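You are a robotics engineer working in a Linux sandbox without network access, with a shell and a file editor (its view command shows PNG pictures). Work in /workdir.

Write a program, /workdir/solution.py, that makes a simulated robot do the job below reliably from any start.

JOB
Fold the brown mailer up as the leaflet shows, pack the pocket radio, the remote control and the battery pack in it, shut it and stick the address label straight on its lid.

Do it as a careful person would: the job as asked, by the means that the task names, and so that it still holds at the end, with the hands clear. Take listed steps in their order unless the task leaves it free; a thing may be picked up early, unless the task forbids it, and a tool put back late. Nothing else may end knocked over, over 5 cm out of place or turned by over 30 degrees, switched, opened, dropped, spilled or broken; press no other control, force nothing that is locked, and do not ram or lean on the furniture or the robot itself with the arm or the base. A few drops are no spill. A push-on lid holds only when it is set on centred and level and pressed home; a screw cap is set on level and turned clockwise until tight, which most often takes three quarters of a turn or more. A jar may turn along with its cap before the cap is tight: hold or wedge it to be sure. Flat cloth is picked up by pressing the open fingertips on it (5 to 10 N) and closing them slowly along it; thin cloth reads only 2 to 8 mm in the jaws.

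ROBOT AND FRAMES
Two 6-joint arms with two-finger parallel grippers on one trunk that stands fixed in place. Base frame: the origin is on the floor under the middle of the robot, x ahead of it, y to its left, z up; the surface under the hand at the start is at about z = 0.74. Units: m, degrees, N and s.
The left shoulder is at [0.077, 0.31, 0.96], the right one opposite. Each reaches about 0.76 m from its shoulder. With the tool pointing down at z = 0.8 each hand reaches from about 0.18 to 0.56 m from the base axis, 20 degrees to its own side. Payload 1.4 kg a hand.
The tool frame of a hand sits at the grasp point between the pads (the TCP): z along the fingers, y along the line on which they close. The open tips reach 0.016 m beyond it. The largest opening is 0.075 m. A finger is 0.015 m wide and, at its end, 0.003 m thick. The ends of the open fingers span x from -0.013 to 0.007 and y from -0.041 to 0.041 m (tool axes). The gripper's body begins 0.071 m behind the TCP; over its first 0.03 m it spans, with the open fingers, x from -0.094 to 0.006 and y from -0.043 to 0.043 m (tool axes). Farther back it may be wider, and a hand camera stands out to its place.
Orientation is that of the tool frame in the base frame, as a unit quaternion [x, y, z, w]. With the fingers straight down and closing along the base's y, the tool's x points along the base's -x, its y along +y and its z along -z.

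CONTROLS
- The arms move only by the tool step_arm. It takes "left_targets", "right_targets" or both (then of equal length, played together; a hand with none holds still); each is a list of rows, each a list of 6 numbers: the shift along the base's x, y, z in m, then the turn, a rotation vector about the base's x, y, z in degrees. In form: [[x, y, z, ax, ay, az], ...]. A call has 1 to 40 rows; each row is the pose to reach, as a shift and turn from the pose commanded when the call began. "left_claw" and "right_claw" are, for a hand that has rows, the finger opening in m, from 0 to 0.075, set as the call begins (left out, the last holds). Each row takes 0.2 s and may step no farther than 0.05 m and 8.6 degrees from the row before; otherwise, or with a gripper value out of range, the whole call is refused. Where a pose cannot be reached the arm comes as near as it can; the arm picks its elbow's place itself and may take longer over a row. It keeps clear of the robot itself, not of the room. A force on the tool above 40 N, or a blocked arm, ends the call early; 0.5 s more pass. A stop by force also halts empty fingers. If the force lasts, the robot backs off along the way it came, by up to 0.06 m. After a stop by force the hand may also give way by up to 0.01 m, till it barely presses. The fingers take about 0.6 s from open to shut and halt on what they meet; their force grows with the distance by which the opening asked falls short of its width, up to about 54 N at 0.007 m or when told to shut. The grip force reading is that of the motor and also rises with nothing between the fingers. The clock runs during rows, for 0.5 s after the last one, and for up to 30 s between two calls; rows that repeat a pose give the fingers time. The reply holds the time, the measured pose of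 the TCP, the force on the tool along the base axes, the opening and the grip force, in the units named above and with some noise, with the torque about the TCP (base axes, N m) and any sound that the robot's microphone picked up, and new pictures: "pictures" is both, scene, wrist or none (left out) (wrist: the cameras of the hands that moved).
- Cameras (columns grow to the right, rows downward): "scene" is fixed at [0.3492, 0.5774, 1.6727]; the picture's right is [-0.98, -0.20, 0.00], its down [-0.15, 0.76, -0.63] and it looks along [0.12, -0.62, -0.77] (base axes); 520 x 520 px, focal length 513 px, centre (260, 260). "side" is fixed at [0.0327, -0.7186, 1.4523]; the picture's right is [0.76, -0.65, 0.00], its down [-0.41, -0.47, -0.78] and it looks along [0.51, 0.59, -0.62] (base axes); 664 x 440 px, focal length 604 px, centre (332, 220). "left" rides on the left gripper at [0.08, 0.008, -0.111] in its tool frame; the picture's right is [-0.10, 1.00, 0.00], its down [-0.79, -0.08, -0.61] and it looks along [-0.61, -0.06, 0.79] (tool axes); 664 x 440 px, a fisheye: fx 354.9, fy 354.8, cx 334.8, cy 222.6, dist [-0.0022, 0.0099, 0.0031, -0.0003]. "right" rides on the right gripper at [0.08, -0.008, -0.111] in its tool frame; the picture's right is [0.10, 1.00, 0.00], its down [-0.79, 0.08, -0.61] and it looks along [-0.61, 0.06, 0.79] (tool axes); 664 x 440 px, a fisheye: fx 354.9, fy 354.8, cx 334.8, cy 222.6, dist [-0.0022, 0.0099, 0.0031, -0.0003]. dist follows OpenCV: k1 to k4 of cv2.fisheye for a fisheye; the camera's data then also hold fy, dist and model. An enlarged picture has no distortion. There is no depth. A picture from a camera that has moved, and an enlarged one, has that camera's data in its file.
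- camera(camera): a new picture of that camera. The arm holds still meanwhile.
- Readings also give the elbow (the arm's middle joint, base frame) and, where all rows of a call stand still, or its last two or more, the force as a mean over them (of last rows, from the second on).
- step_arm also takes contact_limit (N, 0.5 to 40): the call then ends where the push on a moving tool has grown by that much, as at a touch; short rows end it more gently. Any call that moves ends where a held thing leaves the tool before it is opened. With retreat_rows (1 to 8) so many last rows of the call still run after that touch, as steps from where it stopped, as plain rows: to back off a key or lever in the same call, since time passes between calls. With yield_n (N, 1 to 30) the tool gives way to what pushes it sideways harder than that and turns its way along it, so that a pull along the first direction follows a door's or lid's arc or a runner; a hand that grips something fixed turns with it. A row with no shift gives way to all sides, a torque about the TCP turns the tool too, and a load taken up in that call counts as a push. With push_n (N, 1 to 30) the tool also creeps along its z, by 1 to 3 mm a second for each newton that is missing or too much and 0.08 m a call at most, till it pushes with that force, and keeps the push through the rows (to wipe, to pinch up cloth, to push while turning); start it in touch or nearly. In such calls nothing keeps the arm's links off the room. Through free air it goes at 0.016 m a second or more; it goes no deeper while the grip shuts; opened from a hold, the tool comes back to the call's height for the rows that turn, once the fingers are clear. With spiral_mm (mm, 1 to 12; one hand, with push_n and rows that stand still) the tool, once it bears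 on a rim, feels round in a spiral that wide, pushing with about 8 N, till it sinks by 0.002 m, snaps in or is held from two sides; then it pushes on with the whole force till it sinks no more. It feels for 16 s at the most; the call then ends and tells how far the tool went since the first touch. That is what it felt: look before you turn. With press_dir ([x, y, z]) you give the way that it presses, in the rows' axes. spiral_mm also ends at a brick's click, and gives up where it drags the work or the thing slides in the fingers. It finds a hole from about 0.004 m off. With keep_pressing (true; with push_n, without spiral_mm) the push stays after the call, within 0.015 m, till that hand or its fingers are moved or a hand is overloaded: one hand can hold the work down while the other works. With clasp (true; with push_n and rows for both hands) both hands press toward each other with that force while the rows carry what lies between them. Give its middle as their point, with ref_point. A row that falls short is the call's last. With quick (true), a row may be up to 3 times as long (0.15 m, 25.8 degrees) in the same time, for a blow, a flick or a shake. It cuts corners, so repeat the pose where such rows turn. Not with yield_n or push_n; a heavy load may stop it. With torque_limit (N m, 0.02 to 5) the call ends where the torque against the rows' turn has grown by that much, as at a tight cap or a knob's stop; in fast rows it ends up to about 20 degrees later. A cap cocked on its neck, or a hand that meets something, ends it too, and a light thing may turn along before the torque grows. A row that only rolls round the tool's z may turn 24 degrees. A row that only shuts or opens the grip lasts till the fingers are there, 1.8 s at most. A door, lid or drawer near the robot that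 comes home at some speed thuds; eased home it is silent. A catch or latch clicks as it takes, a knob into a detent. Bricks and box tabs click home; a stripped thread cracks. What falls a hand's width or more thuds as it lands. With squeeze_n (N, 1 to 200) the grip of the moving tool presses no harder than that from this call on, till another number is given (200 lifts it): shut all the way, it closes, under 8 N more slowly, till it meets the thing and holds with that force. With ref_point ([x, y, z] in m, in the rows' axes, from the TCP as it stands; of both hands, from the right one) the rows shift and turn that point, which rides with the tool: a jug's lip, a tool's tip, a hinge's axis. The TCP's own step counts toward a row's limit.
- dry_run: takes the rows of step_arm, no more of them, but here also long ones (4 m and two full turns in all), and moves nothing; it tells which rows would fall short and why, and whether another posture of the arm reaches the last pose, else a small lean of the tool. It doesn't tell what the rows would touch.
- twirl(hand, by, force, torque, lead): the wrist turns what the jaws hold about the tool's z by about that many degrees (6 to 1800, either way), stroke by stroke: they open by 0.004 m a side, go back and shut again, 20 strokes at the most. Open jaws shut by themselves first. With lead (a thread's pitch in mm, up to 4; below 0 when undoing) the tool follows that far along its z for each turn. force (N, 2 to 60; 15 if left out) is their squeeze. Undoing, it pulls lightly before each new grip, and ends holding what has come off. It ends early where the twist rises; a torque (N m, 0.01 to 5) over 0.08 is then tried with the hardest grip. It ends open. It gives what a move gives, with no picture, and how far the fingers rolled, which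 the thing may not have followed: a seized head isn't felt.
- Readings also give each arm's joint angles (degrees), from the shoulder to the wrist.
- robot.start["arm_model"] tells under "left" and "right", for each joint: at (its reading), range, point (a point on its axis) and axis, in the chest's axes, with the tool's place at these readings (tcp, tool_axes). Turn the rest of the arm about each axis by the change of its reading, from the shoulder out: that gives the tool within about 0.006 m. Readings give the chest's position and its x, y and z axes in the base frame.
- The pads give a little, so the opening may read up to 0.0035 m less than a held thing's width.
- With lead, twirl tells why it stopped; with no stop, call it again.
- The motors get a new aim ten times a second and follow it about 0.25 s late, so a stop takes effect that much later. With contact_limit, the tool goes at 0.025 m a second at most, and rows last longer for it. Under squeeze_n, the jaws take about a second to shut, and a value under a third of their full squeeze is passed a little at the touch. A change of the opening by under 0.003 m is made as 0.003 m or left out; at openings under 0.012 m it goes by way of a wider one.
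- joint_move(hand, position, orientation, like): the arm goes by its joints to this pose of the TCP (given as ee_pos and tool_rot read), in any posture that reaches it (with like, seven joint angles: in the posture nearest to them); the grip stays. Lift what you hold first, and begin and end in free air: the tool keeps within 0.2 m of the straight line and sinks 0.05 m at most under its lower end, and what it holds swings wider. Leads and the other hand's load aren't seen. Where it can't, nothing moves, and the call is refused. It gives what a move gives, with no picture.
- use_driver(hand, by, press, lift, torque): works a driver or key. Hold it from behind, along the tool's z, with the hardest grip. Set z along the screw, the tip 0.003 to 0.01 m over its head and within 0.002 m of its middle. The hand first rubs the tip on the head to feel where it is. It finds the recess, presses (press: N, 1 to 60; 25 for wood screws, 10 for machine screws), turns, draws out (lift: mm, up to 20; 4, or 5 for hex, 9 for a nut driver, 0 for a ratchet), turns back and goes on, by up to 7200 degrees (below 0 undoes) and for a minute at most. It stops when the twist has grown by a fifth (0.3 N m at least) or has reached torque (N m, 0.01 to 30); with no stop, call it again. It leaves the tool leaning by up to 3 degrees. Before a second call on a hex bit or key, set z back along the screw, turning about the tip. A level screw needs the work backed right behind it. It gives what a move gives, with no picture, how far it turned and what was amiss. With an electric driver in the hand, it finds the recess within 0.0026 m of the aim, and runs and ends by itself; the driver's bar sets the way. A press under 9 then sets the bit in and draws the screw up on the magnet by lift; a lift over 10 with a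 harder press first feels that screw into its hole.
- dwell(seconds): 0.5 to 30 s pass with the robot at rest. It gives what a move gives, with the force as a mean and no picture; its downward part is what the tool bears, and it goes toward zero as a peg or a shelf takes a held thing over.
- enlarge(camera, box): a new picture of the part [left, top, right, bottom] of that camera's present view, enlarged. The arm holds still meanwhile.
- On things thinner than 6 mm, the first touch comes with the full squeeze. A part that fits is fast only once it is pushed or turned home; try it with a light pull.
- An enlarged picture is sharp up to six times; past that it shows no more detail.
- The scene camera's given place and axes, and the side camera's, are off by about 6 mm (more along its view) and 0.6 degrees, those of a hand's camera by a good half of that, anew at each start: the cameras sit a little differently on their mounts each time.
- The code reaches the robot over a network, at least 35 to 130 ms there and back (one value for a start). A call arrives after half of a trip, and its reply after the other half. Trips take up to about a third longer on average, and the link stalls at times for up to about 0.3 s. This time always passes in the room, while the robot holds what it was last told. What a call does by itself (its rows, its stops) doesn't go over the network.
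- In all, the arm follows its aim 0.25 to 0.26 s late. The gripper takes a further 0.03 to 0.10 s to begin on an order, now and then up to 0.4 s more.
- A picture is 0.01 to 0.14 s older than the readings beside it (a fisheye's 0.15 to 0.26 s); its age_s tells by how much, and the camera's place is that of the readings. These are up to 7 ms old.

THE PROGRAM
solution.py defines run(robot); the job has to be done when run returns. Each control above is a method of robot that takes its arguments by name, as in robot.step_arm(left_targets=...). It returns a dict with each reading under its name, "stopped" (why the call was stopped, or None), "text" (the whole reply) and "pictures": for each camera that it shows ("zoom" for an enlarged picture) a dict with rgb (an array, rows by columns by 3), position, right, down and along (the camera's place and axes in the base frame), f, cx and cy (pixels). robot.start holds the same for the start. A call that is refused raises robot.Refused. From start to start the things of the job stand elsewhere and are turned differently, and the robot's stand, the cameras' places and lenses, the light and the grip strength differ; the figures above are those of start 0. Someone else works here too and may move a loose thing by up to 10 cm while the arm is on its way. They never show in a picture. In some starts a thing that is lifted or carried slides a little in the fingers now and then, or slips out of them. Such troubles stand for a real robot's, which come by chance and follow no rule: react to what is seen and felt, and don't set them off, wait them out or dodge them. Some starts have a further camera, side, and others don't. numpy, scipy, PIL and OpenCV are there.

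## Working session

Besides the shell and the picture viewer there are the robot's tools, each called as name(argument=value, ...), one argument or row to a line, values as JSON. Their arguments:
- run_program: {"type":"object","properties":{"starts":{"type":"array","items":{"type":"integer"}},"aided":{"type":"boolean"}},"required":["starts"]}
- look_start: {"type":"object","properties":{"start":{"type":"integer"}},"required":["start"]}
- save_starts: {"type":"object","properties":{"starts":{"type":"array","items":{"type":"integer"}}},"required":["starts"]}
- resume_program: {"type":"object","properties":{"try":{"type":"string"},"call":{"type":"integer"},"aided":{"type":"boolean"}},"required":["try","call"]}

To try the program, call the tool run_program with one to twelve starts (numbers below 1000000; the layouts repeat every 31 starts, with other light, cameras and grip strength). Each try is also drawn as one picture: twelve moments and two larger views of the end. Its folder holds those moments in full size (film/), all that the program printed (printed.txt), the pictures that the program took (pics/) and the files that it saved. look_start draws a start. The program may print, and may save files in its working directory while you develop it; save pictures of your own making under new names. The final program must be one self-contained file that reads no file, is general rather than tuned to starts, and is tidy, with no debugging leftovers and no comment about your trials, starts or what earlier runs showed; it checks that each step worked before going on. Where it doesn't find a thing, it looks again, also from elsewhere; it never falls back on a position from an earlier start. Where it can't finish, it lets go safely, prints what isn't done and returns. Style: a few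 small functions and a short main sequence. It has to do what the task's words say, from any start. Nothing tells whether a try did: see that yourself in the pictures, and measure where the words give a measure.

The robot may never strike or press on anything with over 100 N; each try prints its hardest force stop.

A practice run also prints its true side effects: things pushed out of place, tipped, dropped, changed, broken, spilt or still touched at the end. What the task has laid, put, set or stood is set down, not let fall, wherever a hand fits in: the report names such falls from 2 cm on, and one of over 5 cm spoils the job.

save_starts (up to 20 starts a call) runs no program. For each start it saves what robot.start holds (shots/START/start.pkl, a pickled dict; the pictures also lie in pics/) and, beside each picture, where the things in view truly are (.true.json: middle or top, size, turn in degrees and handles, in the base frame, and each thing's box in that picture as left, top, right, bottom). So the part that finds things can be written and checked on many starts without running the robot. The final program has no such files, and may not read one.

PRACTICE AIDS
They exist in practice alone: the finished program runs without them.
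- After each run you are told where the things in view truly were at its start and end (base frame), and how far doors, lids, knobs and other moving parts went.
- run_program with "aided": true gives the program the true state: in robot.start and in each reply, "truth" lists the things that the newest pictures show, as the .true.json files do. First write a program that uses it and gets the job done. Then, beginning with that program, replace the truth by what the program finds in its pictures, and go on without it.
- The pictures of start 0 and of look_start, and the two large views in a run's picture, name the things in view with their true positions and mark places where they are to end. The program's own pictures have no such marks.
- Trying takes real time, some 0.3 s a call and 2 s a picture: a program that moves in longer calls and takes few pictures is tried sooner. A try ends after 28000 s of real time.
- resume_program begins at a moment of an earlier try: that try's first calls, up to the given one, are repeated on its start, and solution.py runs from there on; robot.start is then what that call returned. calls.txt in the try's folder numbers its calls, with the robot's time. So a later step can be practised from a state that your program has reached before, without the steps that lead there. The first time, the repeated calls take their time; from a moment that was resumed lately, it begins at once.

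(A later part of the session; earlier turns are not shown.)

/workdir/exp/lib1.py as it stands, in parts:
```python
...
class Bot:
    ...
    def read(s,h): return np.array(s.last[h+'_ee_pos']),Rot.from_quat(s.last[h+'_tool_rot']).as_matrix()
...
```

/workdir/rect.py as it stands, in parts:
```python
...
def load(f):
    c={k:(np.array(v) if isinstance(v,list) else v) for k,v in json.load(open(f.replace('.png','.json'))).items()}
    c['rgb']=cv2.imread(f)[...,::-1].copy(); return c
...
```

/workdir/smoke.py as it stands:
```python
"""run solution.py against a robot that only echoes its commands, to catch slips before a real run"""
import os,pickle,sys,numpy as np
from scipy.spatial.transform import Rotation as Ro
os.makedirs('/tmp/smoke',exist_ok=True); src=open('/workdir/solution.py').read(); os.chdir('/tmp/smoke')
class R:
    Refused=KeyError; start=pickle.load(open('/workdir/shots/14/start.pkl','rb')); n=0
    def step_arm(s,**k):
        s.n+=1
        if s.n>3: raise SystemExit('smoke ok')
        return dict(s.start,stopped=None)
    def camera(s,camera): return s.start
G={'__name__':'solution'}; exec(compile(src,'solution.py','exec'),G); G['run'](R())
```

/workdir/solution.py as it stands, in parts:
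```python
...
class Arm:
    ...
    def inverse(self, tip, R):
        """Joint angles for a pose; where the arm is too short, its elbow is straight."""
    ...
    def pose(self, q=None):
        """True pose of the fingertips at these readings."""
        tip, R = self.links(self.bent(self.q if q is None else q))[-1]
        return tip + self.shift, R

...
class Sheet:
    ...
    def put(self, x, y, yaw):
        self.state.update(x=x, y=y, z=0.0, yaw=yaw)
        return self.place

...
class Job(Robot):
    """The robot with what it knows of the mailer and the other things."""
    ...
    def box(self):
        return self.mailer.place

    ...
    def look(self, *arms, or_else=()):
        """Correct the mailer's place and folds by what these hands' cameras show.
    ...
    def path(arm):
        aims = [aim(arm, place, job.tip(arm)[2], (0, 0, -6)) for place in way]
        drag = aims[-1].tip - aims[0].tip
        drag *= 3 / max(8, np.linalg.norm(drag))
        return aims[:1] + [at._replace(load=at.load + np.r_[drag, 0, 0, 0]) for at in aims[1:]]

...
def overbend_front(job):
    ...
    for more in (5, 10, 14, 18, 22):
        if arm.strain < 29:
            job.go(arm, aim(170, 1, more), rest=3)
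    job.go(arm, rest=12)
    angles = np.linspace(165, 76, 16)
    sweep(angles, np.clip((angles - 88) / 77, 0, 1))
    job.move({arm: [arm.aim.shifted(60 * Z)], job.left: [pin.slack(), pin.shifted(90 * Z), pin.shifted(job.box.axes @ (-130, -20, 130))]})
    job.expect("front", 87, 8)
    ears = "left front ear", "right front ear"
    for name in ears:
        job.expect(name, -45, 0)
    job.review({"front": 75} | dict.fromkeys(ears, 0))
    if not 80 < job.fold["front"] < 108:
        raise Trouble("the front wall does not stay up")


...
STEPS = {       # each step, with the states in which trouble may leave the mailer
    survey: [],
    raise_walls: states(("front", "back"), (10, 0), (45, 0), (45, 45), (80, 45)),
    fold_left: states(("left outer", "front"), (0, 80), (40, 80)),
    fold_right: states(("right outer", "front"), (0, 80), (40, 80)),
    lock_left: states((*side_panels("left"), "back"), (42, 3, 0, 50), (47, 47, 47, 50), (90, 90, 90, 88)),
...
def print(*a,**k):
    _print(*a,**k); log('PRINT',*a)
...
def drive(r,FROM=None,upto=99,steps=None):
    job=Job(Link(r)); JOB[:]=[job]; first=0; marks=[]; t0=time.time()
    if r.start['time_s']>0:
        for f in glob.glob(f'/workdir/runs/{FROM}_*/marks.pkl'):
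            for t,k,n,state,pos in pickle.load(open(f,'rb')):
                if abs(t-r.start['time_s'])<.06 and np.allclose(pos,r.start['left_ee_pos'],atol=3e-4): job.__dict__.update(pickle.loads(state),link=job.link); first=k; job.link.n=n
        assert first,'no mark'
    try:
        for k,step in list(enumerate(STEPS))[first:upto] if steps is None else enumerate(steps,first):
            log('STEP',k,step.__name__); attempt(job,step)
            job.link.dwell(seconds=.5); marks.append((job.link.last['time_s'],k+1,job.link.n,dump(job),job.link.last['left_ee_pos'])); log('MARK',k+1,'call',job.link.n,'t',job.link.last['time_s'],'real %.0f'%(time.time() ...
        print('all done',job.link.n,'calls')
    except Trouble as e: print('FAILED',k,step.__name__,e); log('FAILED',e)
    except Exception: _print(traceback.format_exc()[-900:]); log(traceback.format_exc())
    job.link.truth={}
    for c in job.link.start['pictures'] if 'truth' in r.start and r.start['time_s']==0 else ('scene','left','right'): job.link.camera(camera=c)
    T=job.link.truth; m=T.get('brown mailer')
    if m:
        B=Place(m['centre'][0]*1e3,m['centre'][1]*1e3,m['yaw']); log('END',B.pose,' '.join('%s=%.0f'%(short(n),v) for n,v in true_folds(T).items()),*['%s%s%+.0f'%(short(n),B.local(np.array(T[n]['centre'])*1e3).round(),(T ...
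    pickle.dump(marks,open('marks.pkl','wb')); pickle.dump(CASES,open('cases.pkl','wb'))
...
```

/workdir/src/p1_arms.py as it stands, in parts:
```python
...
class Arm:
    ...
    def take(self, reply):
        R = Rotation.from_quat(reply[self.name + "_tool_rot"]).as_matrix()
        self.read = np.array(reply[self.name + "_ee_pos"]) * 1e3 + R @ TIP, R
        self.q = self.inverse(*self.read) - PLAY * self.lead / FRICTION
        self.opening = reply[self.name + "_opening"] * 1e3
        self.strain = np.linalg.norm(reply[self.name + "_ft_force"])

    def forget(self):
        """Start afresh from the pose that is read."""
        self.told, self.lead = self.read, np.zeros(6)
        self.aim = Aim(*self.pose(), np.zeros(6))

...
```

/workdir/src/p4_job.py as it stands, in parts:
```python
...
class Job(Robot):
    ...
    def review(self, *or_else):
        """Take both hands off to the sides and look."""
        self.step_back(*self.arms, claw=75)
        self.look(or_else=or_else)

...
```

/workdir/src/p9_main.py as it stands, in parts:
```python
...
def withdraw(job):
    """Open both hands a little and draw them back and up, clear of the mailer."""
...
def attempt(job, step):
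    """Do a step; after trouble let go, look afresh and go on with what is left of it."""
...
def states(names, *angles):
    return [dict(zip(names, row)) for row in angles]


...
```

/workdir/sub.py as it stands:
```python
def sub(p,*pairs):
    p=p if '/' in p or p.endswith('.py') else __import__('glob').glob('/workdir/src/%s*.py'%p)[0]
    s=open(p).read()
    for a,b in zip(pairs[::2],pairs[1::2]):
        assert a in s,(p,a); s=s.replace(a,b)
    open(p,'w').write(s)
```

```bash
cd /workdir && ./b && cat > refit.py <<'E'
import pickle,json,sys,types,cv2,numpy as np
sol=types.ModuleType('sol'); sys.modules['sol']=sol; exec(compile(open('solution.py').read(),'solution.py','exec'),sol.__dict__); from sol import *
def load_case(run,k):
    c=pickle.load(open(f'runs/{run}/cases.pkl','rb'))[k]
    job=Job.__new__(Job); job.__dict__.update(pickle.loads(c['job'])); return job,c
class Link:
    def __init__(s,pics): s.pics=pics
    def camera(s,camera): return {'pictures':s.pics}
def with_case(job,c):
    job.link=Link({s['arm']:dict(s['lens'],rgb=cv2.imdecode(s['jpg'],1)) for s in c['seen']})
def with_files(job,c,files):
    pics={}
    for s in c['seen']:
        arm=getattr(job,s['arm']); tip,R=s['read']; L=s['lens']
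        m=R.T@(np.array(L['position'])*1e3-tip); M=R.T@np.array([L[k] for k in('right','down','along')]).T
        j=json.load(open(files[arm.name]+'.json')); A=np.array([j[k] for k in('right','down','along')]).T
        R2=Rotation.from_matrix(A@M.T).as_matrix(); arm.read=np.array(j['position'])*1e3-R2@m,R2; arm.q=arm.inverse(*arm.read)
        pics[arm.name]=dict(L,**{k:j[k] for k in('position','right','down','along')},rgb=cv2.imread(files[arm.name]+'.png')[...,::-1].copy())
    job.link=Link(pics)
def show(job): return f"m{job.match:.2f} {job.box.pose.round(1)} "+' '.join(f"{k}={v:.0f}" for k,v in job.fold.items() if k in job.mailer.panels and abs(v)>1.5)
E
cat > /tmp/r1.py <<'E'
import sys; sys.path.insert(0,'/workdir')
from refit import *
P='runs/151_start1031/pics/'
for extra in ([],[{'right front ear':0,'front':80}]):
    job,c=load_case('154_start1031',15); job.mailer.put(395,136,-90)
    for l,r in ((203,204),(215,216),(218,219)):
        with_files(job,c,{'left':P+f'{l}_left','right':P+f'{r}_right'})
        job.loose={n:max(10,d) for n,d in job.loose.items()}
        job.look(or_else=STEPS[fold_right]+extra); print(show(job))
    print()
E
python3 /tmp/r1.py; sed -n 122,225p src/p6_sides.py
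```

```text
1907 solution.py
m0.90 [395.1 140.9 -87. ] front=129 back=50 left front ear=84 right front ear=-37 left back ear=81 left outer=44
m0.90 [392.3 141.4 -86.1] front=145 back=50 left front ear=84 right front ear=-37 left back ear=81 left outer=44
m0.92 [391.9 141.4 -86.1] front=149 back=50 left front ear=84 right front ear=-37 left back ear=81 left outer=44

m0.91 [395.2 140.7 -87.1] front=78 back=50 left front ear=84 left back ear=81 left outer=44
m0.92 [392.3 141.5 -86.3] front=80 back=50 left front ear=84 left back ear=81 left outer=44
m0.92 [392.1 141.4 -86.3] front=80 back=50 left front ear=84 left back ear=81 left outer=44

    if job.fold[name] < 28:
        raise Trouble(f"the {name} wall would not come up")


def roll_inner(job, arm, steady):
    """Stand the outer wall up and roll the inner wall over it, until both lie between the fingers."""
    def aim(x, *where, **more):
        return beside(job, arm, x, *where, y=np.interp(x, (100, 200), (6, -15)), pitch=np.interp(x, (100, 200), (-37, -28)), **more)

    def over(bend, push=2):
        x, z = min(89, 92 - 45 * sin(bend)), 70 + 45 * cos(bend) + np.interp(bend, (100, 150, 180), (0, 6, 8))
        lean = np.interp(bend, (50, 90, 120, 150, 180), (50, 35, 22, 10, 0))
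        return aim(x, z, lean, min(70, (100 - x) / cos(lean)), (-push * cos(bend), -push * sin(bend) - 1))

    job.travel({arm: aim(235, 165, 35)}, claw=0)
    if job.fold[arm.name + " top"] + job.fold[arm.name + " inner"] < 45:
        job.go(arm, aim(250, 100, 45), aim(240, 55, 50), aim(195, 50, 50), aim(180, 85, 50))
        job.go(arm, aim(140, 95, 50, force=(-1.5, 0)), aim(102, 105, 50, force=(-2, 0)), step=12)
    else:
        job.go(arm, aim(175, 108, 50, 70), claw=70)
    job.move({arm: [aim(102, 105, 50, 70, (-2, 0))], job.other(arm): [steady]}, claw={arm: 70}, step=12, rest=1)
    job.go(arm, aim(80, 104, 50, 70, (-2, 0)), over(55), step=12)
    job.go(arm, over(70), over(85), over(100), claw=60, step=12)
    for bends in (110, 120, 130), (140, 150, 160), (170, 180, 180):
        job.go(arm, *[over(bend, 0) for bend in bends], claw=0, squeeze=20, step=6, rest=2)


def seat_tabs(job, arm):
    """Squeeze the double wall and shear its inner layer down until the tabs click into their slots."""
    def shear(*stages, **options):
        for lean, push in stages:
            job.go(arm, beside(job, arm, 95 - .6 * lean, 31, lean, 0, (0, -push), 6, -37), rest=2, **options)

    clicks = job.clicks
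    for _ in range(3):
        shear((2, 0), (2, 0), claw=0, squeeze=200)
        if arm.opening > 12:
            shear((5, 0), (8, 0))
        shear((0, 0), claw=0, squeeze=20)
        shear((0, 8), (-4, 12), (-8, 12), (-12, 12), (-12, 18), (-11, 0))
        shear((-6, 0), (3, 0), claw=24)
        if job.clicks > clicks:
            break
    shear((3, 0), claw=0, squeeze=200)
    shear((-2, 12), (-6, 15), (-10, 15), (-8, 0))
    shear((-2, 0), claw=30)
    job.go(arm, beside(job, arm, 95, 120, 0))


def hold_back_ear(job, arm):
    """Draw the back wall upright by its folded ear; returns the aim that holds it firmly there."""
    start = job.fold["back"]

    def aim(wall, push=0, back=0, x=97):
        (up, inward), tool = back_axes(wall), closing_x(1, 0, 39 - wall)
        return job.box.aim(BACK + arm.side * x * X + 42 * up + 24 * inward - back * tool[:, 2], tool, (0, 0, -push),
                           (0, -arm.side * push / 25, 0))

    pinch = grab_front(job, job.other(arm))
    pinch.slide(max(400, job.fold["x"]), np.clip(job.fold["y"], -20, 50), -90, 85)
    job.travel({arm: aim(start, back=130, x=104)}, claw=35)
    job.go(arm, aim(start, back=50, x=104), aim(start, x=104), step=20)
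    job.go(arm, aim(start, x=100), claw=0, squeeze=200, rest=3)
    if arm.opening < 1:
        raise Trouble("the fingers missed the back ear")
    job.go(arm, *[aim(wall, 14 * share) for wall, share in np.linspace((start, 0), (82, 1), 8)[1:]], rest=2)
    job.expect("back", 82, 6)
    pinch.release()
    job.step_back(pinch.arm, claw=75)
    job.look(pinch.arm)
    return aim(88 + (82 - job.fold["back"]) / 2, 16)


def hold_side(job, arm, place, push):
    """Take a finished side wall between the fingers, slide the mailer to a place and bear down."""
    def aim(z, down=0):
        return beside(job, arm, 95, z, 0, force=(0, -down), y=-5, pitch=-45)

    job.travel({arm: aim(125)}, claw=35)
    job.go(arm, aim(35), step=20)
    job.go(arm, claw=0, squeeze=200, rest=3)
    if not 5 < arm.opening < 14:
        raise Trouble("the fingers missed the side wall")
    job.mailer.put(*place)
    job.go(arm, aim(35), aim(35, push), step=15, turn=4, rest=1)
    return arm.aim


def leave_side(job, arm):
    job.go(arm, arm.aim.slack())
    job.go(arm, claw=25, rest=1)
    job.go(arm, arm.aim.shifted(30 * Z - job.box.axes @ Y * 10), beside(job, arm, 96, 125, 0, y=-5, pitch=-38))


def side_panels(side):
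    return [f"{side} {part}" for part in ("outer", "top", "inner")]


def lock_side(job, arm, first):
    """Roll one inner wall over and lock it, while the other hand keeps the front and back walls up."""
    other, names = job.other(arm), side_panels(arm.name)

    def locked():
        return job.fold[names[0]] > 80 and job.fold[names[1]] + job.fold[names[2]] > 150
```

```bash
cd /workdir && python3 - <<'E'
from sub import sub
sub('p9','''    fold_left: states(("left outer", "front"), (0, 80), (40, 80)),
    fold_right: states(("right outer", "front"), (0, 80), (40, 80)),
''','''    fold_left: states(("left outer", "front"), (0, 80), (40, 80)) + states(("left front ear", "front"), (0, 80)),
    fold_right: states(("right outer", "front"), (0, 80), (40, 80)) + states(("right front ear", "front"), (0, 80)),
''')
E
./b && cat > /tmp/r2.py <<'E'
import sys; sys.path.insert(0,'/workdir')
from refit import *
for s,ks in {1031:(11,15),1042:(10,16),1029:(11,17),1033:(13,17),1026:(13,19),1018:(12,17)}.items():
    for k,step in zip(ks,(fold_left,fold_right)):
        job,c=load_case(f'154_start{s}',k); with_case(job,c); job.look(or_else=STEPS[step]); print(s,k,show(job).replace('left ','L').replace('right ','R'))
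E
python3 /tmp/r2.py
cat > dv/r.py <<'E'
def run(r):
    job=Job(Link(r)); JOB[:]=[job]
    job.__dict__.update(pickle.loads(pickle.load(open('/workdir/runs/154_start1031/cases.pkl','rb'))[15]['job']),link=job.link)
    job.mailer.put(395,136,-90)
    for arm in job.arms: arm.take(r.start); arm.forget()
    withdraw(job); job.review(*STEPS[fold_right])
    for step in list(STEPS)[3:6]: attempt(job,step); print('done',step.__name__)
E
./b r
```

```text
1907 solution.py
1031 11 m0.91 [397.4 -12.3 -93.2] front=82 back=49 Lfront ear=84 Rfront ear=-37 Lback ear=81 Louter=44
1031 15 m0.91 [390.  138.2 -90.3] front=81 back=50 Lfront ear=84 Rfront ear=-37 Lback ear=81 Louter=44
1042 10 m0.94 [395.9  23.3 -89.9] front=81 back=50 Lfront ear=-40 Rfront ear=-39
1042 16 m0.96 [415.2 137.9 -97.9] front=82 back=48 Lfront ear=87 Rfront ear=-39 Lback ear=81 Louter=39 Ltop=6
1029 11 m0.93 [ 393.9 -168.8  -90.2] front=85 back=55 Lfront ear=-45 Rfront ear=-45
1029 17 m0.94 [397.2 -21.8 -90.7] front=83 back=50 Lfront ear=90 Rfront ear=-45 Lback ear=81 Louter=41 Ltop=4
1033 13 m0.93 [400.6 -90.5 -93.4] front=83 back=49 Lfront ear=87 Rfront ear=-38 Lback ear=84 Louter=42
1033 17 m0.93 [393.8  11.3 -90.1] front=82 back=50 Lfront ear=87 Rfront ear=-38 Lback ear=84 Louter=42
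1026 13 m0.89 [400.8  -1.8 -91.9] front=82 back=48 Lfront ear=87 Rfront ear=-38
1026 19 m0.88 [405.9  97.2 -88.1] front=81 back=49 Lfront ear=87 Rfront ear=84 Lback ear=84 Louter=39 Ltop=4
1018 12 m0.92 [401.3  41.5 -92.9] front=81 back=48 Lfront ear=84 Rfront ear=-37 Lback ear=81 Louter=33
1018 17 m0.85 [422.3 177.1 -93.8] front=78 back=47 Lfront ear=84 Rfront ear=84 Lback ear=81 Louter=33
2022 solution.py
```

resume_program(
  try="151_start1031",
  call=160,
  aided=true,
)

```text
start 1031: the program ran to its end; ended at 508 s after 138 calls; force stops 1, the hardest at 40 N; side effects: none; picture: runs/155_start1031/film.png
truly, at the start (base frame, m): brown mailer middle [0.412, 0.006, 0.741], turned -97.0 degrees; pocket radio middle [0.314, 0.32, 0.748], turned -84.0 degrees; brown mailer inside top [0.416, 0.006, 0.743], turned -97.0 degrees; remote control middle [0.417, 0.363, 0.748], turned -92.0 degrees; battery pack middle [0.484, 0.338, 0.748], turned -85.0 degrees; address label middle [0.463, -0.326, 0.815], turned -75.0 degrees; brown mailer left front ear middle [0.341, 0.135, 0.741], turned to -0.0 degrees (shut 90.0, open 0.0); brown mailer left inner wall middle [0.438, 0.211, 0.741], turned to 0.0 degrees (shut 90.0, open 0.0); brown mailer left wall top middle [0.433, 0.175, 0.741], turned to 0.0 degrees (shut 90.0, open 0.0); brown mailer left outer wall middle [0.429, 0.138, 0.741], turned to -0.0 degrees (shut 90.0, open 0.0); label feeder middle [0.499, -0.316, 0.777], turned -75.0 degrees; brown mailer front wall middle [0.325, 0.017, 0.741], turned to 0.0 degrees (shut 90.0, open 0.0); brown mailer right inner wall middle [0.386, -0.199, 0.741], turned to 0.0 degrees (shut 90.0, open 0.0); brown mailer left back ear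 middle [0.513, 0.113, 0.741], turned to 0.0 degrees (shut 90.0, open 0.0); duster middle [0.495, -0.572, 0.761], its own corners [[0.571, -0.52, 0.741], [0.576, -0.598, 0.741], [0.42, -0.607, 0.741], [0.524, -0.53, 0.768]], 23% lying open; brown mailer right wall top middle [0.391, -0.162, 0.741], turned to 0.0 degrees (shut 90.0, open 0.0)
truly, at the end (base frame, m): brown mailer middle [0.4, 0.142, 0.741], turned -90.0 degrees; pocket radio middle [0.314, 0.32, 0.748], turned -84.0 degrees; brown mailer inside top [0.404, 0.142, 0.743], turned -90.0 degrees; remote control middle [0.417, 0.363, 0.748], turned -92.0 degrees; battery pack middle [0.484, 0.338, 0.748], turned -85.0 degrees; address label middle [0.463, -0.326, 0.815], turned -75.0 degrees; brown mailer left lid wing middle [0.452, 0.253, 0.862], turned to 0.9 degrees (shut 90.0, open 0.0); brown mailer left wall top middle [0.401, 0.237, 0.81], turned to 84.8 degrees (shut 90.0, open 0.0); brown mailer left front ear middle [0.37, 0.237, 0.774], turned to 89.5 degrees (shut 90.0, open 0.0); brown mailer left inner wall middle [0.401, 0.233, 0.777], turned to 94.8 degrees (shut 90.0, open 0.0); brown mailer left outer wall middle [0.401, 0.24, 0.776], turned to 89.6 degrees (shut 90.0, open 0.0); brown mailer tuck flap middle [0.447, 0.141, 0.944], turned to 0.0 degrees (shut 90.0, open 0.0); brown mailer left back ear middle [0.431, 0.236, 0.774], turned to 89.5 degrees (shut 90.0, open 0.0); brown mailer lid middle [0.452, 0.141, 0.862], turned to 4.2 degrees (shut 90.0, open 0.0); brown mailer front wall middle [0.345, 0.142, 0.775], turned to 89.1 degrees (shut 90.0, open 0.0); brown mailer back wall middle [0.454, 0.141, 0.776], turned to 89.1 degrees (shut 90.0, open 0.0)
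truly, parts that move: brown mailer left front ear turns from 90 (shut) to 0 (open) degrees: -0 at the start, -0 to 90 on the way, 89.5 at the end; brown mailer left inner wall turns from 90 (shut) to 0 (open) degrees: 0 at the start, 0 to 109.5 on the way, 94.8 at the end; brown mailer left wall top turns from 90 (shut) to 0 (open) degrees: 0 at the start, 0 to 98.4 on the way, 84.8 at the end; brown mailer left outer wall turns from 90 (shut) to 0 (open) degrees: -0 at the start, -0 to 90.4 on the way, 89.6 at the end; brown mailer front wall turns from 90 (shut) to 0 (open) degrees: 0 at the start, 0 to 92.6 on the way, 89.1 at the end; brown mailer right inner wall turns from 90 (shut) to 0 (open) degrees: 0 at the start, -0.9 to 109.4 on the way, 94.3 at the end; brown mailer left back ear turns from 90 (shut) to 0 (open) degrees: 0 at the start, 0 to 90 on the way, 89.5 at the end; brown mailer right wall top turns from 90 (shut) to 0 (open) degrees: 0 at the start, -0.9 to 99.4 on the way, 85.9 at the end
done fold_right
done lock_left
done lock_right
```

```bash
cd /workdir && ./b && python3 unused.py && python3 smoke.py; diff solution.py final_151.py; cp solution.py final_156.py
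```

```text
1907 solution.py
def run
1888,1889c1888,1889
<     fold_left: states(("left outer", "front"), (0, 80), (40, 80)) + states(("left front ear", "front"), (0, 80)),
<     fold_right: states(("right outer", "front"), (0, 80), (40, 80)) + states(("right front ear", "front"), (0, 80)),
---
>     fold_left: states(("left outer", "front"), (0, 80), (40, 80)),
>     fold_right: states(("right outer", "front"), (0, 80), (40, 80)),
smoke ok
```

run_program(
  starts=[1035,1036,1037,1038,1039,1040,1041,1043,1044,1045,1049,1050],
)

```text
start 1035: the program ran to its end; ended at 916 s after 503 calls; force stops 0; side effects: none; picture: runs/156_start1035/film.png
truly, at the start (base frame, m): brown mailer middle [0.339, -0.135, 0.741], turned -74.0 degrees; pocket radio middle [0.257, 0.16, 0.748], turned -88.0 degrees; brown mailer inside top [0.343, -0.134, 0.743], turned -74.0 degrees; remote control middle [0.415, 0.179, 0.748], turned -83.0 degrees; battery pack middle [0.474, 0.138, 0.748], turned -89.0 degrees; address label middle [0.444, -0.49, 0.815], turned -90.0 degrees; brown mailer right front ear middle [0.289, -0.274, 0.741], turned to -0.0 degrees (shut 90.0, open 0.0); brown mailer right outer wall middle [0.376, -0.262, 0.741], turned to -0.0 degrees (shut 90.0, open 0.0); brown mailer front wall middle [0.255, -0.16, 0.741], turned to 0.0 degrees (shut 90.0, open 0.0); brown mailer right wall top middle [0.386, -0.298, 0.741], turned to 0.0 degrees (shut 90.0, open 0.0); brown mailer right inner wall middle [0.397, -0.334, 0.741], turned to 0.0 degrees (shut 90.0, open 0.0); brown mailer right back ear middle [0.455, -0.225, 0.741], turned to 0.0 degrees (shut 90.0, open 0.0); brown mailer back wall middle [0.424, -0.111, 0.741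], turned to -0.0 degrees (shut 90.0, open 0.0); brown mailer left front ear middle [0.223, -0.045, 0.741], turned to -0.0 degrees (shut 90.0, open 0.0); brown mailer right lid wing middle [0.538, -0.194, 0.741], turned to 0.0 degrees (shut 90.0, open 0.0); brown mailer left outer wall middle [0.302, -0.008, 0.741], turned to -0.0 degrees (shut 90.0, open 0.0)
truly, at the end (base frame, m): brown mailer middle [0.432, 0.0, 0.741], turned -71.0 degrees; pocket radio middle [0.439, 0.003, 0.751], turned -71.0 degrees; remote control middle [0.439, 0.002, 0.767], turned -71.0 degrees; address label middle [0.437, -0.016, 0.809], turned -72.0 degrees; brown mailer left wall top middle [0.4, 0.09, 0.81], turned to 83.0 degrees (shut 90.0, open 0.0); brown mailer right wall top middle [0.463, -0.089, 0.81], turned to 85.4 degrees (shut 90.0, open 0.0); brown mailer right front ear middle [0.434, -0.099, 0.774], turned to 89.5 degrees (shut 90.0, open 0.0); brown mailer left outer wall middle [0.399, 0.094, 0.776], turned to 89.6 degrees (shut 90.0, open 0.0); brown mailer left lid wing middle [0.405, 0.084, 0.782], turned to 89.1 degrees (shut 90.0, open 0.0); brown mailer left inner wall middle [0.402, 0.087, 0.777], turned to 96.3 degrees (shut 90.0, open 0.0); brown mailer left back ear middle [0.428, 0.1, 0.774], turned to 89.5 degrees (shut 90.0, open 0.0); brown mailer right outer wall middle [0.464, -0.093, 0.776], turned to 89.6 degrees (shut 90.0, open 0.0); brown mailer right lid wing middle [0.462, -0.082, 0.782], turned to 89.1 degrees (shut 90.0, open 0.0); brown mailer left front ear middle [0.372, 0.08, 0.774], turned to 89.5 degrees (shut 90.0, open 0.0); brown mailer right inner wall middle [0.462, -0.086, 0.777], turned to 94.0 degrees (shut 90.0, open 0.0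); brown mailer right back ear middle [0.491, -0.08, 0.774], turned to 89.5 degrees (shut 90.0, open 0.0)
truly, parts that move: brown mailer right front ear turns from 90 (shut) to 0 (open) degrees: -0 at the start, -75.2 to 163.7 on the way, 89.5 at the end; brown mailer right outer wall turns from 90 (shut) to 0 (open) degrees: -0 at the start, -0 to 90.4 on the way, 89.6 at the end; brown mailer front wall turns from 90 (shut) to 0 (open) degrees: 0 at the start, -1.5 to 161.5 on the way, 89.3 at the end; brown mailer right wall top turns from 90 (shut) to 0 (open) degrees: 0 at the start, -0.1 to 99.5 on the way, 85.4 at the end; brown mailer right inner wall turns from 90 (shut) to 0 (open) degrees: 0 at the start, -0.1 to 110.8 on the way, 94 at the end; brown mailer right back ear turns from 90 (shut) to 0 (open) degrees: 0 at the start, 0 to 148.9 on the way, 89.5 at the end; brown mailer back wall turns from 90 (shut) to 0 (open) degrees: -0 at the start, -0.1 to 110.6 on the way, 91.1 at the end; brown mailer left front ear turns from 90 (shut) to 0 (open) degrees: -0 at the start, -78.8 to 164.4 on the way, 89.5 at the end
the mailer is folded, packed, shut and labelled

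start 1036: the program ran to its end; ended at 857 s after 493 calls; force stops 0; side effects: none; picture: runs/156_start1036/film.png
truly, at the start (base frame, m): brown mailer middle [0.459, -0.084, 0.741], turned -93.0 degrees; pocket radio middle [0.377, 0.274, 0.748], turned -111.0 degrees; brown mailer inside top [0.462, -0.085, 0.743], turned -93.0 degrees; remote control middle [0.483, 0.279, 0.748], turned -72.0 degrees; battery pack middle [0.561, 0.243, 0.748], turned -101.0 degrees; address label middle [0.548, -0.413, 0.815], turned -102.0 degrees; brown mailer right front ear middle [0.365, -0.198, 0.741], turned to -0.0 degrees (shut 90.0, open 0.0); brown mailer front wall middle [0.371, -0.079, 0.741], turned to 0.0 degrees (shut 90.0, open 0.0); brown mailer right outer wall middle [0.451, -0.217, 0.741], turned to -0.0 degrees (shut 90.0, open 0.0); brown mailer right wall top middle [0.449, -0.254, 0.741], turned to 0.0 degrees (shut 90.0, open 0.0); brown mailer left front ear middle [0.379, 0.039, 0.741], turned to -0.0 degrees (shut 90.0, open 0.0); brown mailer right inner wall middle [0.446, -0.291, 0.741], turned to 0.0 degrees (shut 90.0, open 0.0); brown mailer right back ear middle [0.538, -0.208, 0.741], turned to 0.0 degrees (shut 90.0, open 0.0); brown mailer back wall middle [0.547, -0.089, 0.741], turned to -0.0 degrees (shut 90.0, open 0.0); brown mailer left outer wall middle [0.466, 0.048, 0.741], turned to -0.0 degrees (shut 90.0, open 0.0); teal shorts middle [0.639, 0.559, 0.776], its own corners (two of the hem, then the upper outer ends) [[0.589, 0.572, 0.741], [0.594, 0.454, 0.741], [0.705, 0.441, 0.744], [0.727, 0.59, 0.742]], the middle of its top edge [0.659, 0.484, 0.741], 18% lying open
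truly, at the end (base frame, m): brown mailer middle [0.437, 0.001, 0.741], turned -71.0 degrees; pocket radio middle [0.444, 0.007, 0.751], turned -71.0 degrees; brown mailer inside top [0.441, 0.002, 0.743], turned -71.0 degrees; remote control middle [0.443, 0.006, 0.767], turned -71.0 degrees; battery pack middle [0.444, 0.004, 0.782], turned -69.0 degrees; address label middle [0.444, -0.016, 0.809], turned -71.0 degrees; brown mailer left wall top middle [0.406, 0.091, 0.81], turned to 83.9 degrees (shut 90.0, open 0.0); brown mailer right wall top middle [0.468, -0.089, 0.81], turned to 84.8 degrees (shut 90.0, open 0.0); brown mailer right front ear middle [0.439, -0.099, 0.774], turned to 89.5 degrees (shut 90.0, open 0.0); brown mailer left outer wall middle [0.405, 0.094, 0.776], turned to 89.6 degrees (shut 90.0, open 0.0); brown mailer left lid wing middle [0.41, 0.084, 0.782], turned to 89.1 degrees (shut 90.0, open 0.0); brown mailer left inner wall middle [0.407, 0.087, 0.777], turned to 95.5 degrees (shut 90.0, open 0.0); brown mailer left back ear middle [0.434, 0.1, 0.774], turned to 89.5 degrees (shut 90.0, open 0.0); brown mailer right outer wall middle [0.469, -0.093, 0.776], turned to 89.6 degrees (shut 90.0, open 0.0); brown mailer left front ear middle [0.377, 0.08, 0.774], turned to 89.5 degrees (shut 90.0, open 0.0); brown mailer right lid wing middle [0.467, -0.081, 0.782], turned to 89.1 degrees (shut 90.0, open 0.0)
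truly, parts that move: brown mailer right front ear turns from 90 (shut) to 0 (open) degrees: -0 at the start, -69.3 to 164.8 on the way, 89.5 at the end; brown mailer front wall turns from 90 (shut) to 0 (open) degrees: 0 at the start, -2 to 160.3 on the way, 89.3 at the end; brown mailer right outer wall turns from 90 (shut) to 0 (open) degrees: -0 at the start, -0 to 90.4 on the way, 89.6 at the end; brown mailer right wall top turns from 90 (shut) to 0 (open) degrees: 0 at the start, -0.3 to 99.1 on the way, 84.8 at the end; brown mailer left front ear turns from 90 (shut) to 0 (open) degrees: -0 at the start, -75.3 to 165.8 on the way, 89.5 at the end; brown mailer right inner wall turns from 90 (shut) to 0 (open) degrees: 0 at the start, -0.2 to 110.3 on the way, 94.6 at the end; brown mailer right back ear turns from 90 (shut) to 0 (open) degrees: 0 at the start, 0 to 145.5 on the way, 89.5 at the end; brown mailer back wall turns from 90 (shut) to 0 (open) degrees: -0 at the start, -0.2 to 109.6 on the way, 91.1 at the end
the mailer is folded, packed, shut and labelled

start 1037: the program ran to its end; ended at 882 s after 473 calls; force stops 0; side effects: none; picture: runs/156_start1037/film.png
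truly, at the start (base frame, m): brown mailer middle [0.376, -0.081, 0.741], turned -82.0 degrees; pocket radio middle [0.334, 0.216, 0.748], turned -82.0 degrees; brown mailer inside top [0.38, -0.08, 0.743], turned -82.0 degrees; remote control middle [0.462, 0.275, 0.748], turned -116.0 degrees; battery pack middle [0.545, 0.192, 0.748], turned -96.0 degrees; address label middle [0.449, -0.428, 0.815], turned -71.0 degrees; brown mailer front wall middle [0.289, -0.093, 0.741], turned to 0.0 degrees (shut 90.0, open 0.0); brown mailer right front ear middle [0.306, -0.21, 0.741], turned to -0.0 degrees (shut 90.0, open 0.0); brown mailer right outer wall middle [0.393, -0.212, 0.741], turned to -0.0 degrees (shut 90.0, open 0.0); brown mailer right wall top middle [0.398, -0.249, 0.741], turned to 0.0 degrees (shut 90.0, open 0.0); brown mailer left front ear middle [0.274, 0.025, 0.741], turned to -0.0 degrees (shut 90.0, open 0.0); brown mailer back wall middle [0.463, -0.069, 0.741], turned to -0.0 degrees (shut 90.0, open 0.0); brown mailer right inner wall middle [0.403, -0.286, 0.741], turned to 0.0 degrees (shut 90.0, open 0.0); brown mailer right back ear middle [0.477, -0.187, 0.741], turned to 0.0 degrees (shut 90.0, open 0.0); brown mailer left outer wall middle [0.358, 0.05, 0.741], turned to -0.0 degrees (shut 90.0, open 0.0); brown mailer left wall top middle [0.353, 0.087, 0.741], turned to 0.0 degrees (shut 90.0, open 0.0)
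truly, at the end (base frame, m): brown mailer middle [0.425, 0.0, 0.741], turned -70.0 degrees; pocket radio middle [0.431, 0.004, 0.751], turned -71.0 degrees; brown mailer inside top [0.429, 0.001, 0.743], turned -70.0 degrees; remote control middle [0.435, -0.004, 0.767], turned 110.0 degrees; battery pack middle [0.436, 0.0, 0.782], turned -74.0 degrees; address label middle [0.431, -0.019, 0.809], turned -71.0 degrees; brown mailer left wall top middle [0.392, 0.09, 0.81], turned to 85.5 degrees (shut 90.0, open 0.0); brown mailer right wall top middle [0.458, -0.089, 0.81], turned to 85.1 degrees (shut 90.0, open 0.0); brown mailer right front ear middle [0.429, -0.1, 0.774], turned to 89.5 degrees (shut 90.0, open 0.0); brown mailer left outer wall middle [0.391, 0.093, 0.776], turned to 89.6 degrees (shut 90.0, open 0.0); brown mailer left lid wing middle [0.397, 0.083, 0.782], turned to 89.1 degrees (shut 90.0, open 0.0); brown mailer left back ear middle [0.42, 0.1, 0.774], turned to 89.5 degrees (shut 90.0, open 0.0); brown mailer left inner wall middle [0.394, 0.086, 0.777], turned to 93.9 degrees (shut 90.0, open 0.0); brown mailer right outer wall middle [0.459, -0.092, 0.776], turned to 89.6 degrees (shut 90.0, open 0.0); brown mailer right lid wing middle [0.456, -0.081, 0.782], turned to 89.1 degrees (shut 90.0, open 0.0); brown mailer right inner wall middle [0.456, -0.086, 0.777], turned to 94.2 degrees (shut 90.0, open 0.0)
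truly, parts that move: brown mailer front wall turns from 90 (shut) to 0 (open) degrees: 0 at the start, -4.9 to 161.4 on the way, 89.3 at the end; brown mailer right front ear turns from 90 (shut) to 0 (open) degrees: -0 at the start, -75.3 to 164.4 on the way, 89.5 at the end; brown mailer right outer wall turns from 90 (shut) to 0 (open) degrees: -0 at the start, -0 to 90.4 on the way, 89.6 at the end; brown mailer right wall top turns from 90 (shut) to 0 (open) degrees: 0 at the start, -0.3 to 99.3 on the way, 85.1 at the end; brown mailer left front ear turns from 90 (shut) to 0 (open) degrees: -0 at the start, -78.6 to 163.3 on the way, 89.5 at the end; brown mailer back wall turns from 90 (shut) to 0 (open) degrees: -0 at the start, -0.2 to 112.2 on the way, 91.1 at the end; brown mailer right inner wall turns from 90 (shut) to 0 (open) degrees: 0 at the start, -0.2 to 106.2 on the way, 94.2 at the end; brown mailer right back ear turns from 90 (shut) to 0 (open) degrees: 0 at the start, 0 to 150.3 on the way, 89.5 at the end
the mailer is folded, packed, shut and labelled

start 1038: the program ran to its end; ended at 882 s after 501 calls; force stops 1, the hardest at 40 N; side effects: none; picture: runs/156_start1038/film.png
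truly, at the start (base frame, m): brown mailer middle [0.368, -0.13, 0.741], turned -109.0 degrees; pocket radio middle [0.334, 0.198, 0.748], turned -84.0 degrees; brown mailer inside top [0.372, -0.131, 0.743], turned -109.0 degrees; remote control middle [0.427, 0.25, 0.748], turned -108.0 degrees; battery pack middle [0.528, 0.233, 0.748], turned -71.0 degrees; address label middle [0.479, -0.481, 0.815], turned -86.0 degrees; brown mailer right outer wall middle [0.324, -0.255, 0.741], turned to -0.0 degrees (shut 90.0, open 0.0); brown mailer right wall top middle [0.312, -0.29, 0.741], turned to 0.0 degrees (shut 90.0, open 0.0); brown mailer right front ear middle [0.247, -0.213, 0.741], turned to -0.0 degrees (shut 90.0, open 0.0); brown mailer right back ear middle [0.411, -0.271, 0.741], turned to 0.0 degrees (shut 90.0, open 0.0); brown mailer front wall middle [0.286, -0.101, 0.741], turned to 0.0 degrees (shut 90.0, open 0.0); brown mailer right inner wall middle [0.3, -0.325, 0.741], turned to 0.0 degrees (shut 90.0, open 0.0); brown mailer back wall middle [0.452, -0.159, 0.741], turned to -0.0 degrees (shut 90.0, open 0.0); brown mailer right lid wing middle [0.496, -0.293, 0.741], turned to 0.0 degrees (shut 90.0, open 0.0); brown mailer lid middle [0.533, -0.188, 0.741], turned to -0.0 degrees (shut 90.0, open 0.0); brown mailer left front ear middle [0.326, 0.011, 0.741], turned to -0.0 degrees (shut 90.0, open 0.0)
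truly, at the end (base frame, m): brown mailer middle [0.435, 0.001, 0.741], turned -59.0 degrees; pocket radio middle [0.439, 0.003, 0.751], turned -59.0 degrees; brown mailer inside top [0.439, 0.003, 0.743], turned -59.0 degrees; remote control middle [0.434, 0.009, 0.767], turned -58.0 degrees; battery pack middle [0.438, 0.009, 0.782], turned -56.0 degrees; address label middle [0.441, -0.016, 0.809], turned -60.0 degrees; brown mailer left wall top middle [0.386, 0.083, 0.81], turned to 84.8 degrees (shut 90.0, open 0.0); brown mailer right wall top middle [0.485, -0.08, 0.81], turned to 86.0 degrees (shut 90.0, open 0.0); brown mailer right front ear middle [0.458, -0.096, 0.774], turned to 89.5 degrees (shut 90.0, open 0.0); brown mailer left back ear middle [0.411, 0.098, 0.774], turned to 89.5 degrees (shut 90.0, open 0.0); brown mailer left outer wall middle [0.384, 0.086, 0.776], turned to 89.6 degrees (shut 90.0, open 0.0); brown mailer left lid wing middle [0.392, 0.077, 0.782], turned to 89.1 degrees (shut 90.0, open 0.0); brown mailer left inner wall middle [0.388, 0.08, 0.777], turned to 94.5 degrees (shut 90.0, open 0.0); brown mailer right outer wall middle [0.486, -0.083, 0.776], turned to 89.6 degrees (shut 90.0, open 0.0); brown mailer right lid wing middle [0.482, -0.073, 0.782], turned to 89.1 degrees (shut 90.0, open 0.0); brown mailer right inner wall middle [0.483, -0.077, 0.777], turned to 93.4 degrees (shut 90.0, open 0.0)
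truly, parts that move: brown mailer right outer wall turns from 90 (shut) to 0 (open) degrees: -0 at the start, -0 to 90.4 on the way, 89.6 at the end; brown mailer right wall top turns from 90 (shut) to 0 (open) degrees: 0 at the start, -0.1 to 99.5 on the way, 86 at the end; brown mailer right front ear turns from 90 (shut) to 0 (open) degrees: -0 at the start, -70.8 to 164.7 on the way, 89.5 at the end; brown mailer right back ear turns from 90 (shut) to 0 (open) degrees: 0 at the start, 0 to 149.7 on the way, 89.5 at the end; brown mailer front wall turns from 90 (shut) to 0 (open) degrees: 0 at the start, -0.6 to 160.8 on the way, 89.3 at the end; brown mailer right inner wall turns from 90 (shut) to 0 (open) degrees: 0 at the start, -0.2 to 109.7 on the way, 93.4 at the end; brown mailer back wall turns from 90 (shut) to 0 (open) degrees: -0 at the start, -0.2 to 109.3 on the way, 91.1 at the end; brown mailer right lid wing turns from 90 (shut) to 0 (open) degrees: 0 at the start, -0.2 to 100.1 on the way, 89.1 at the end
press_label: stopped in row 3 (left hand): the force on the tool passed its limit at 40 N (the readings are from after the stop); the commanded pose is now the measured one
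the mailer is folded, packed, shut and labelled

start 1039: the program ran to its end; ended at 882 s after 497 calls; force stops 0; side effects: none; picture: runs/156_start1039/film.png
truly, at the start (base frame, m): brown mailer middle [0.378, -0.042, 0.741], turned -68.0 degrees; pocket radio middle [0.282, 0.334, 0.748], turned -78.0 degrees; brown mailer inside top [0.382, -0.041, 0.743], turned -68.0 degrees; remote control middle [0.401, 0.322, 0.748], turned -119.0 degrees; battery pack middle [0.492, 0.337, 0.748], turned -84.0 degrees; address label middle [0.406, -0.369, 0.815], turned -66.0 degrees; brown mailer front wall middle [0.297, -0.076, 0.741], turned to 0.0 degrees (shut 90.0, open 0.0); brown mailer right front ear middle [0.344, -0.185, 0.741], turned to -0.0 degrees (shut 90.0, open 0.0); brown mailer right outer wall middle [0.429, -0.165, 0.741], turned to -0.0 degrees (shut 90.0, open 0.0); brown mailer right wall top middle [0.443, -0.199, 0.741], turned to 0.0 degrees (shut 90.0, open 0.0); brown mailer left front ear middle [0.253, 0.034, 0.741], turned to -0.0 degrees (shut 90.0, open 0.0); brown mailer back wall middle [0.46, -0.009, 0.741], turned to -0.0 degrees (shut 90.0, open 0.0); brown mailer right back ear middle [0.504, -0.119, 0.741], turned to 0.0 degrees (shut 90.0, open 0.0); brown mailer right inner wall middle [0.457, -0.233, 0.741], turned to 0.0 degrees (shut 90.0, open 0.0); brown mailer left outer wall middle [0.328, 0.08, 0.741], turned to -0.0 degrees (shut 90.0, open 0.0); brown mailer left wall top middle [0.313, 0.115, 0.741], turned to 0.0 degrees (shut 90.0, open 0.0)
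truly, at the end (base frame, m): brown mailer middle [0.428, -0.003, 0.741], turned -60.0 degrees; pocket radio middle [0.432, 0.003, 0.751], turned -60.0 degrees; brown mailer inside top [0.431, -0.001, 0.743], turned -60.0 degrees; remote control middle [0.436, -0.001, 0.767], turned 120.0 degrees; battery pack middle [0.434, 0.004, 0.782], turned -61.0 degrees; address label middle [0.436, -0.022, 0.809], turned -61.0 degrees; brown mailer left wall top middle [0.381, 0.08, 0.81], turned to 84.2 degrees (shut 90.0, open 0.0); brown mailer right wall top middle [0.475, -0.085, 0.81], turned to 85.6 degrees (shut 90.0, open 0.0); brown mailer left back ear middle [0.406, 0.095, 0.774], turned to 89.5 degrees (shut 90.0, open 0.0); brown mailer right front ear middle [0.449, -0.1, 0.774], turned to 89.5 degrees (shut 90.0, open 0.0); brown mailer left outer wall middle [0.379, 0.083, 0.776], turned to 89.6 degrees (shut 90.0, open 0.0); brown mailer left lid wing middle [0.386, 0.074, 0.782], turned to 89.1 degrees (shut 90.0, open 0.0); brown mailer left inner wall middle [0.382, 0.077, 0.777], turned to 95.2 degrees (shut 90.0, open 0.0); brown mailer right outer wall middle [0.477, -0.088, 0.776], turned to 89.6 degrees (shut 90.0, open 0.0); brown mailer left front ear middle [0.354, 0.065, 0.774], turned to 89.5 degrees (shut 90.0, open 0.0); brown mailer right lid wing middle [0.473, -0.078, 0.782], turned to 89.1 degrees (shut 90.0, open 0.0)
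truly, parts that move: brown mailer front wall turns from 90 (shut) to 0 (open) degrees: 0 at the start, -1.7 to 161 on the way, 89.3 at the end; brown mailer right front ear turns from 90 (shut) to 0 (open) degrees: -0 at the start, -73 to 164.7 on the way, 89.5 at the end; brown mailer right outer wall turns from 90 (shut) to 0 (open) degrees: -0 at the start, -5.8 to 90.4 on the way, 89.6 at the end; brown mailer right wall top turns from 90 (shut) to 0 (open) degrees: 0 at the start, -2.8 to 99.3 on the way, 85.6 at the end; brown mailer left front ear turns from 90 (shut) to 0 (open) degrees: -0 at the start, -77.3 to 164.3 on the way, 89.5 at the end; brown mailer back wall turns from 90 (shut) to 0 (open) degrees: -0 at the start, -0.2 to 110.5 on the way, 91.1 at the end; brown mailer right back ear turns from 90 (shut) to 0 (open) degrees: 0 at the start, 0 to 145.8 on the way, 89.5 at the end; brown mailer right inner wall turns from 90 (shut) to 0 (open) degrees: 0 at the start, -0.7 to 111.3 on the way, 93.8 at the end
the mailer is folded, packed, shut and labelled

start 1040: the program ran to its end; ended at 837 s after 473 calls; force stops 0; side effects: none; picture: runs/156_start1040/film.png
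truly, at the start (base frame, m): brown mailer middle [0.458, -0.055, 0.741], turned -73.0 degrees; pocket radio middle [0.422, 0.284, 0.748], turned -88.0 degrees; brown mailer inside top [0.461, -0.054, 0.743], turned -73.0 degrees; remote control middle [0.549, 0.278, 0.748], turned -101.0 degrees; battery pack middle [0.624, 0.289, 0.748], turned -94.0 degrees; address label middle [0.551, -0.448, 0.815], turned -58.0 degrees; brown mailer front wall middle [0.374, -0.081, 0.741], turned to -0.0 degrees (shut 90.0, open 0.0); brown mailer right front ear middle [0.41, -0.194, 0.741], turned to -0.0 degrees (shut 90.0, open 0.0); brown mailer left front ear middle [0.34, 0.033, 0.741], turned to -0.0 degrees (shut 90.0, open 0.0); brown mailer right outer wall middle [0.497, -0.181, 0.741], turned to -0.0 degrees (shut 90.0, open 0.0); brown mailer left outer wall middle [0.418, 0.072, 0.741], turned to -0.0 degrees (shut 90.0, open 0.0); brown mailer right wall top middle [0.508, -0.217, 0.741], turned to 0.0 degrees (shut 90.0, open 0.0); brown mailer left wall top middle [0.407, 0.107, 0.741], turned to 0.0 degrees (shut 90.0, open 0.0); brown mailer back wall middle [0.542, -0.029, 0.741], turned to -0.0 degrees (shut 90.0, open 0.0); brown mailer right inner wall middle [0.519, -0.252, 0.741], turned to 0.0 degrees (shut 90.0, open 0.0); brown mailer left inner wall middle [0.396, 0.142, 0.741], turned to 0.0 degrees (shut 90.0, open 0.0)
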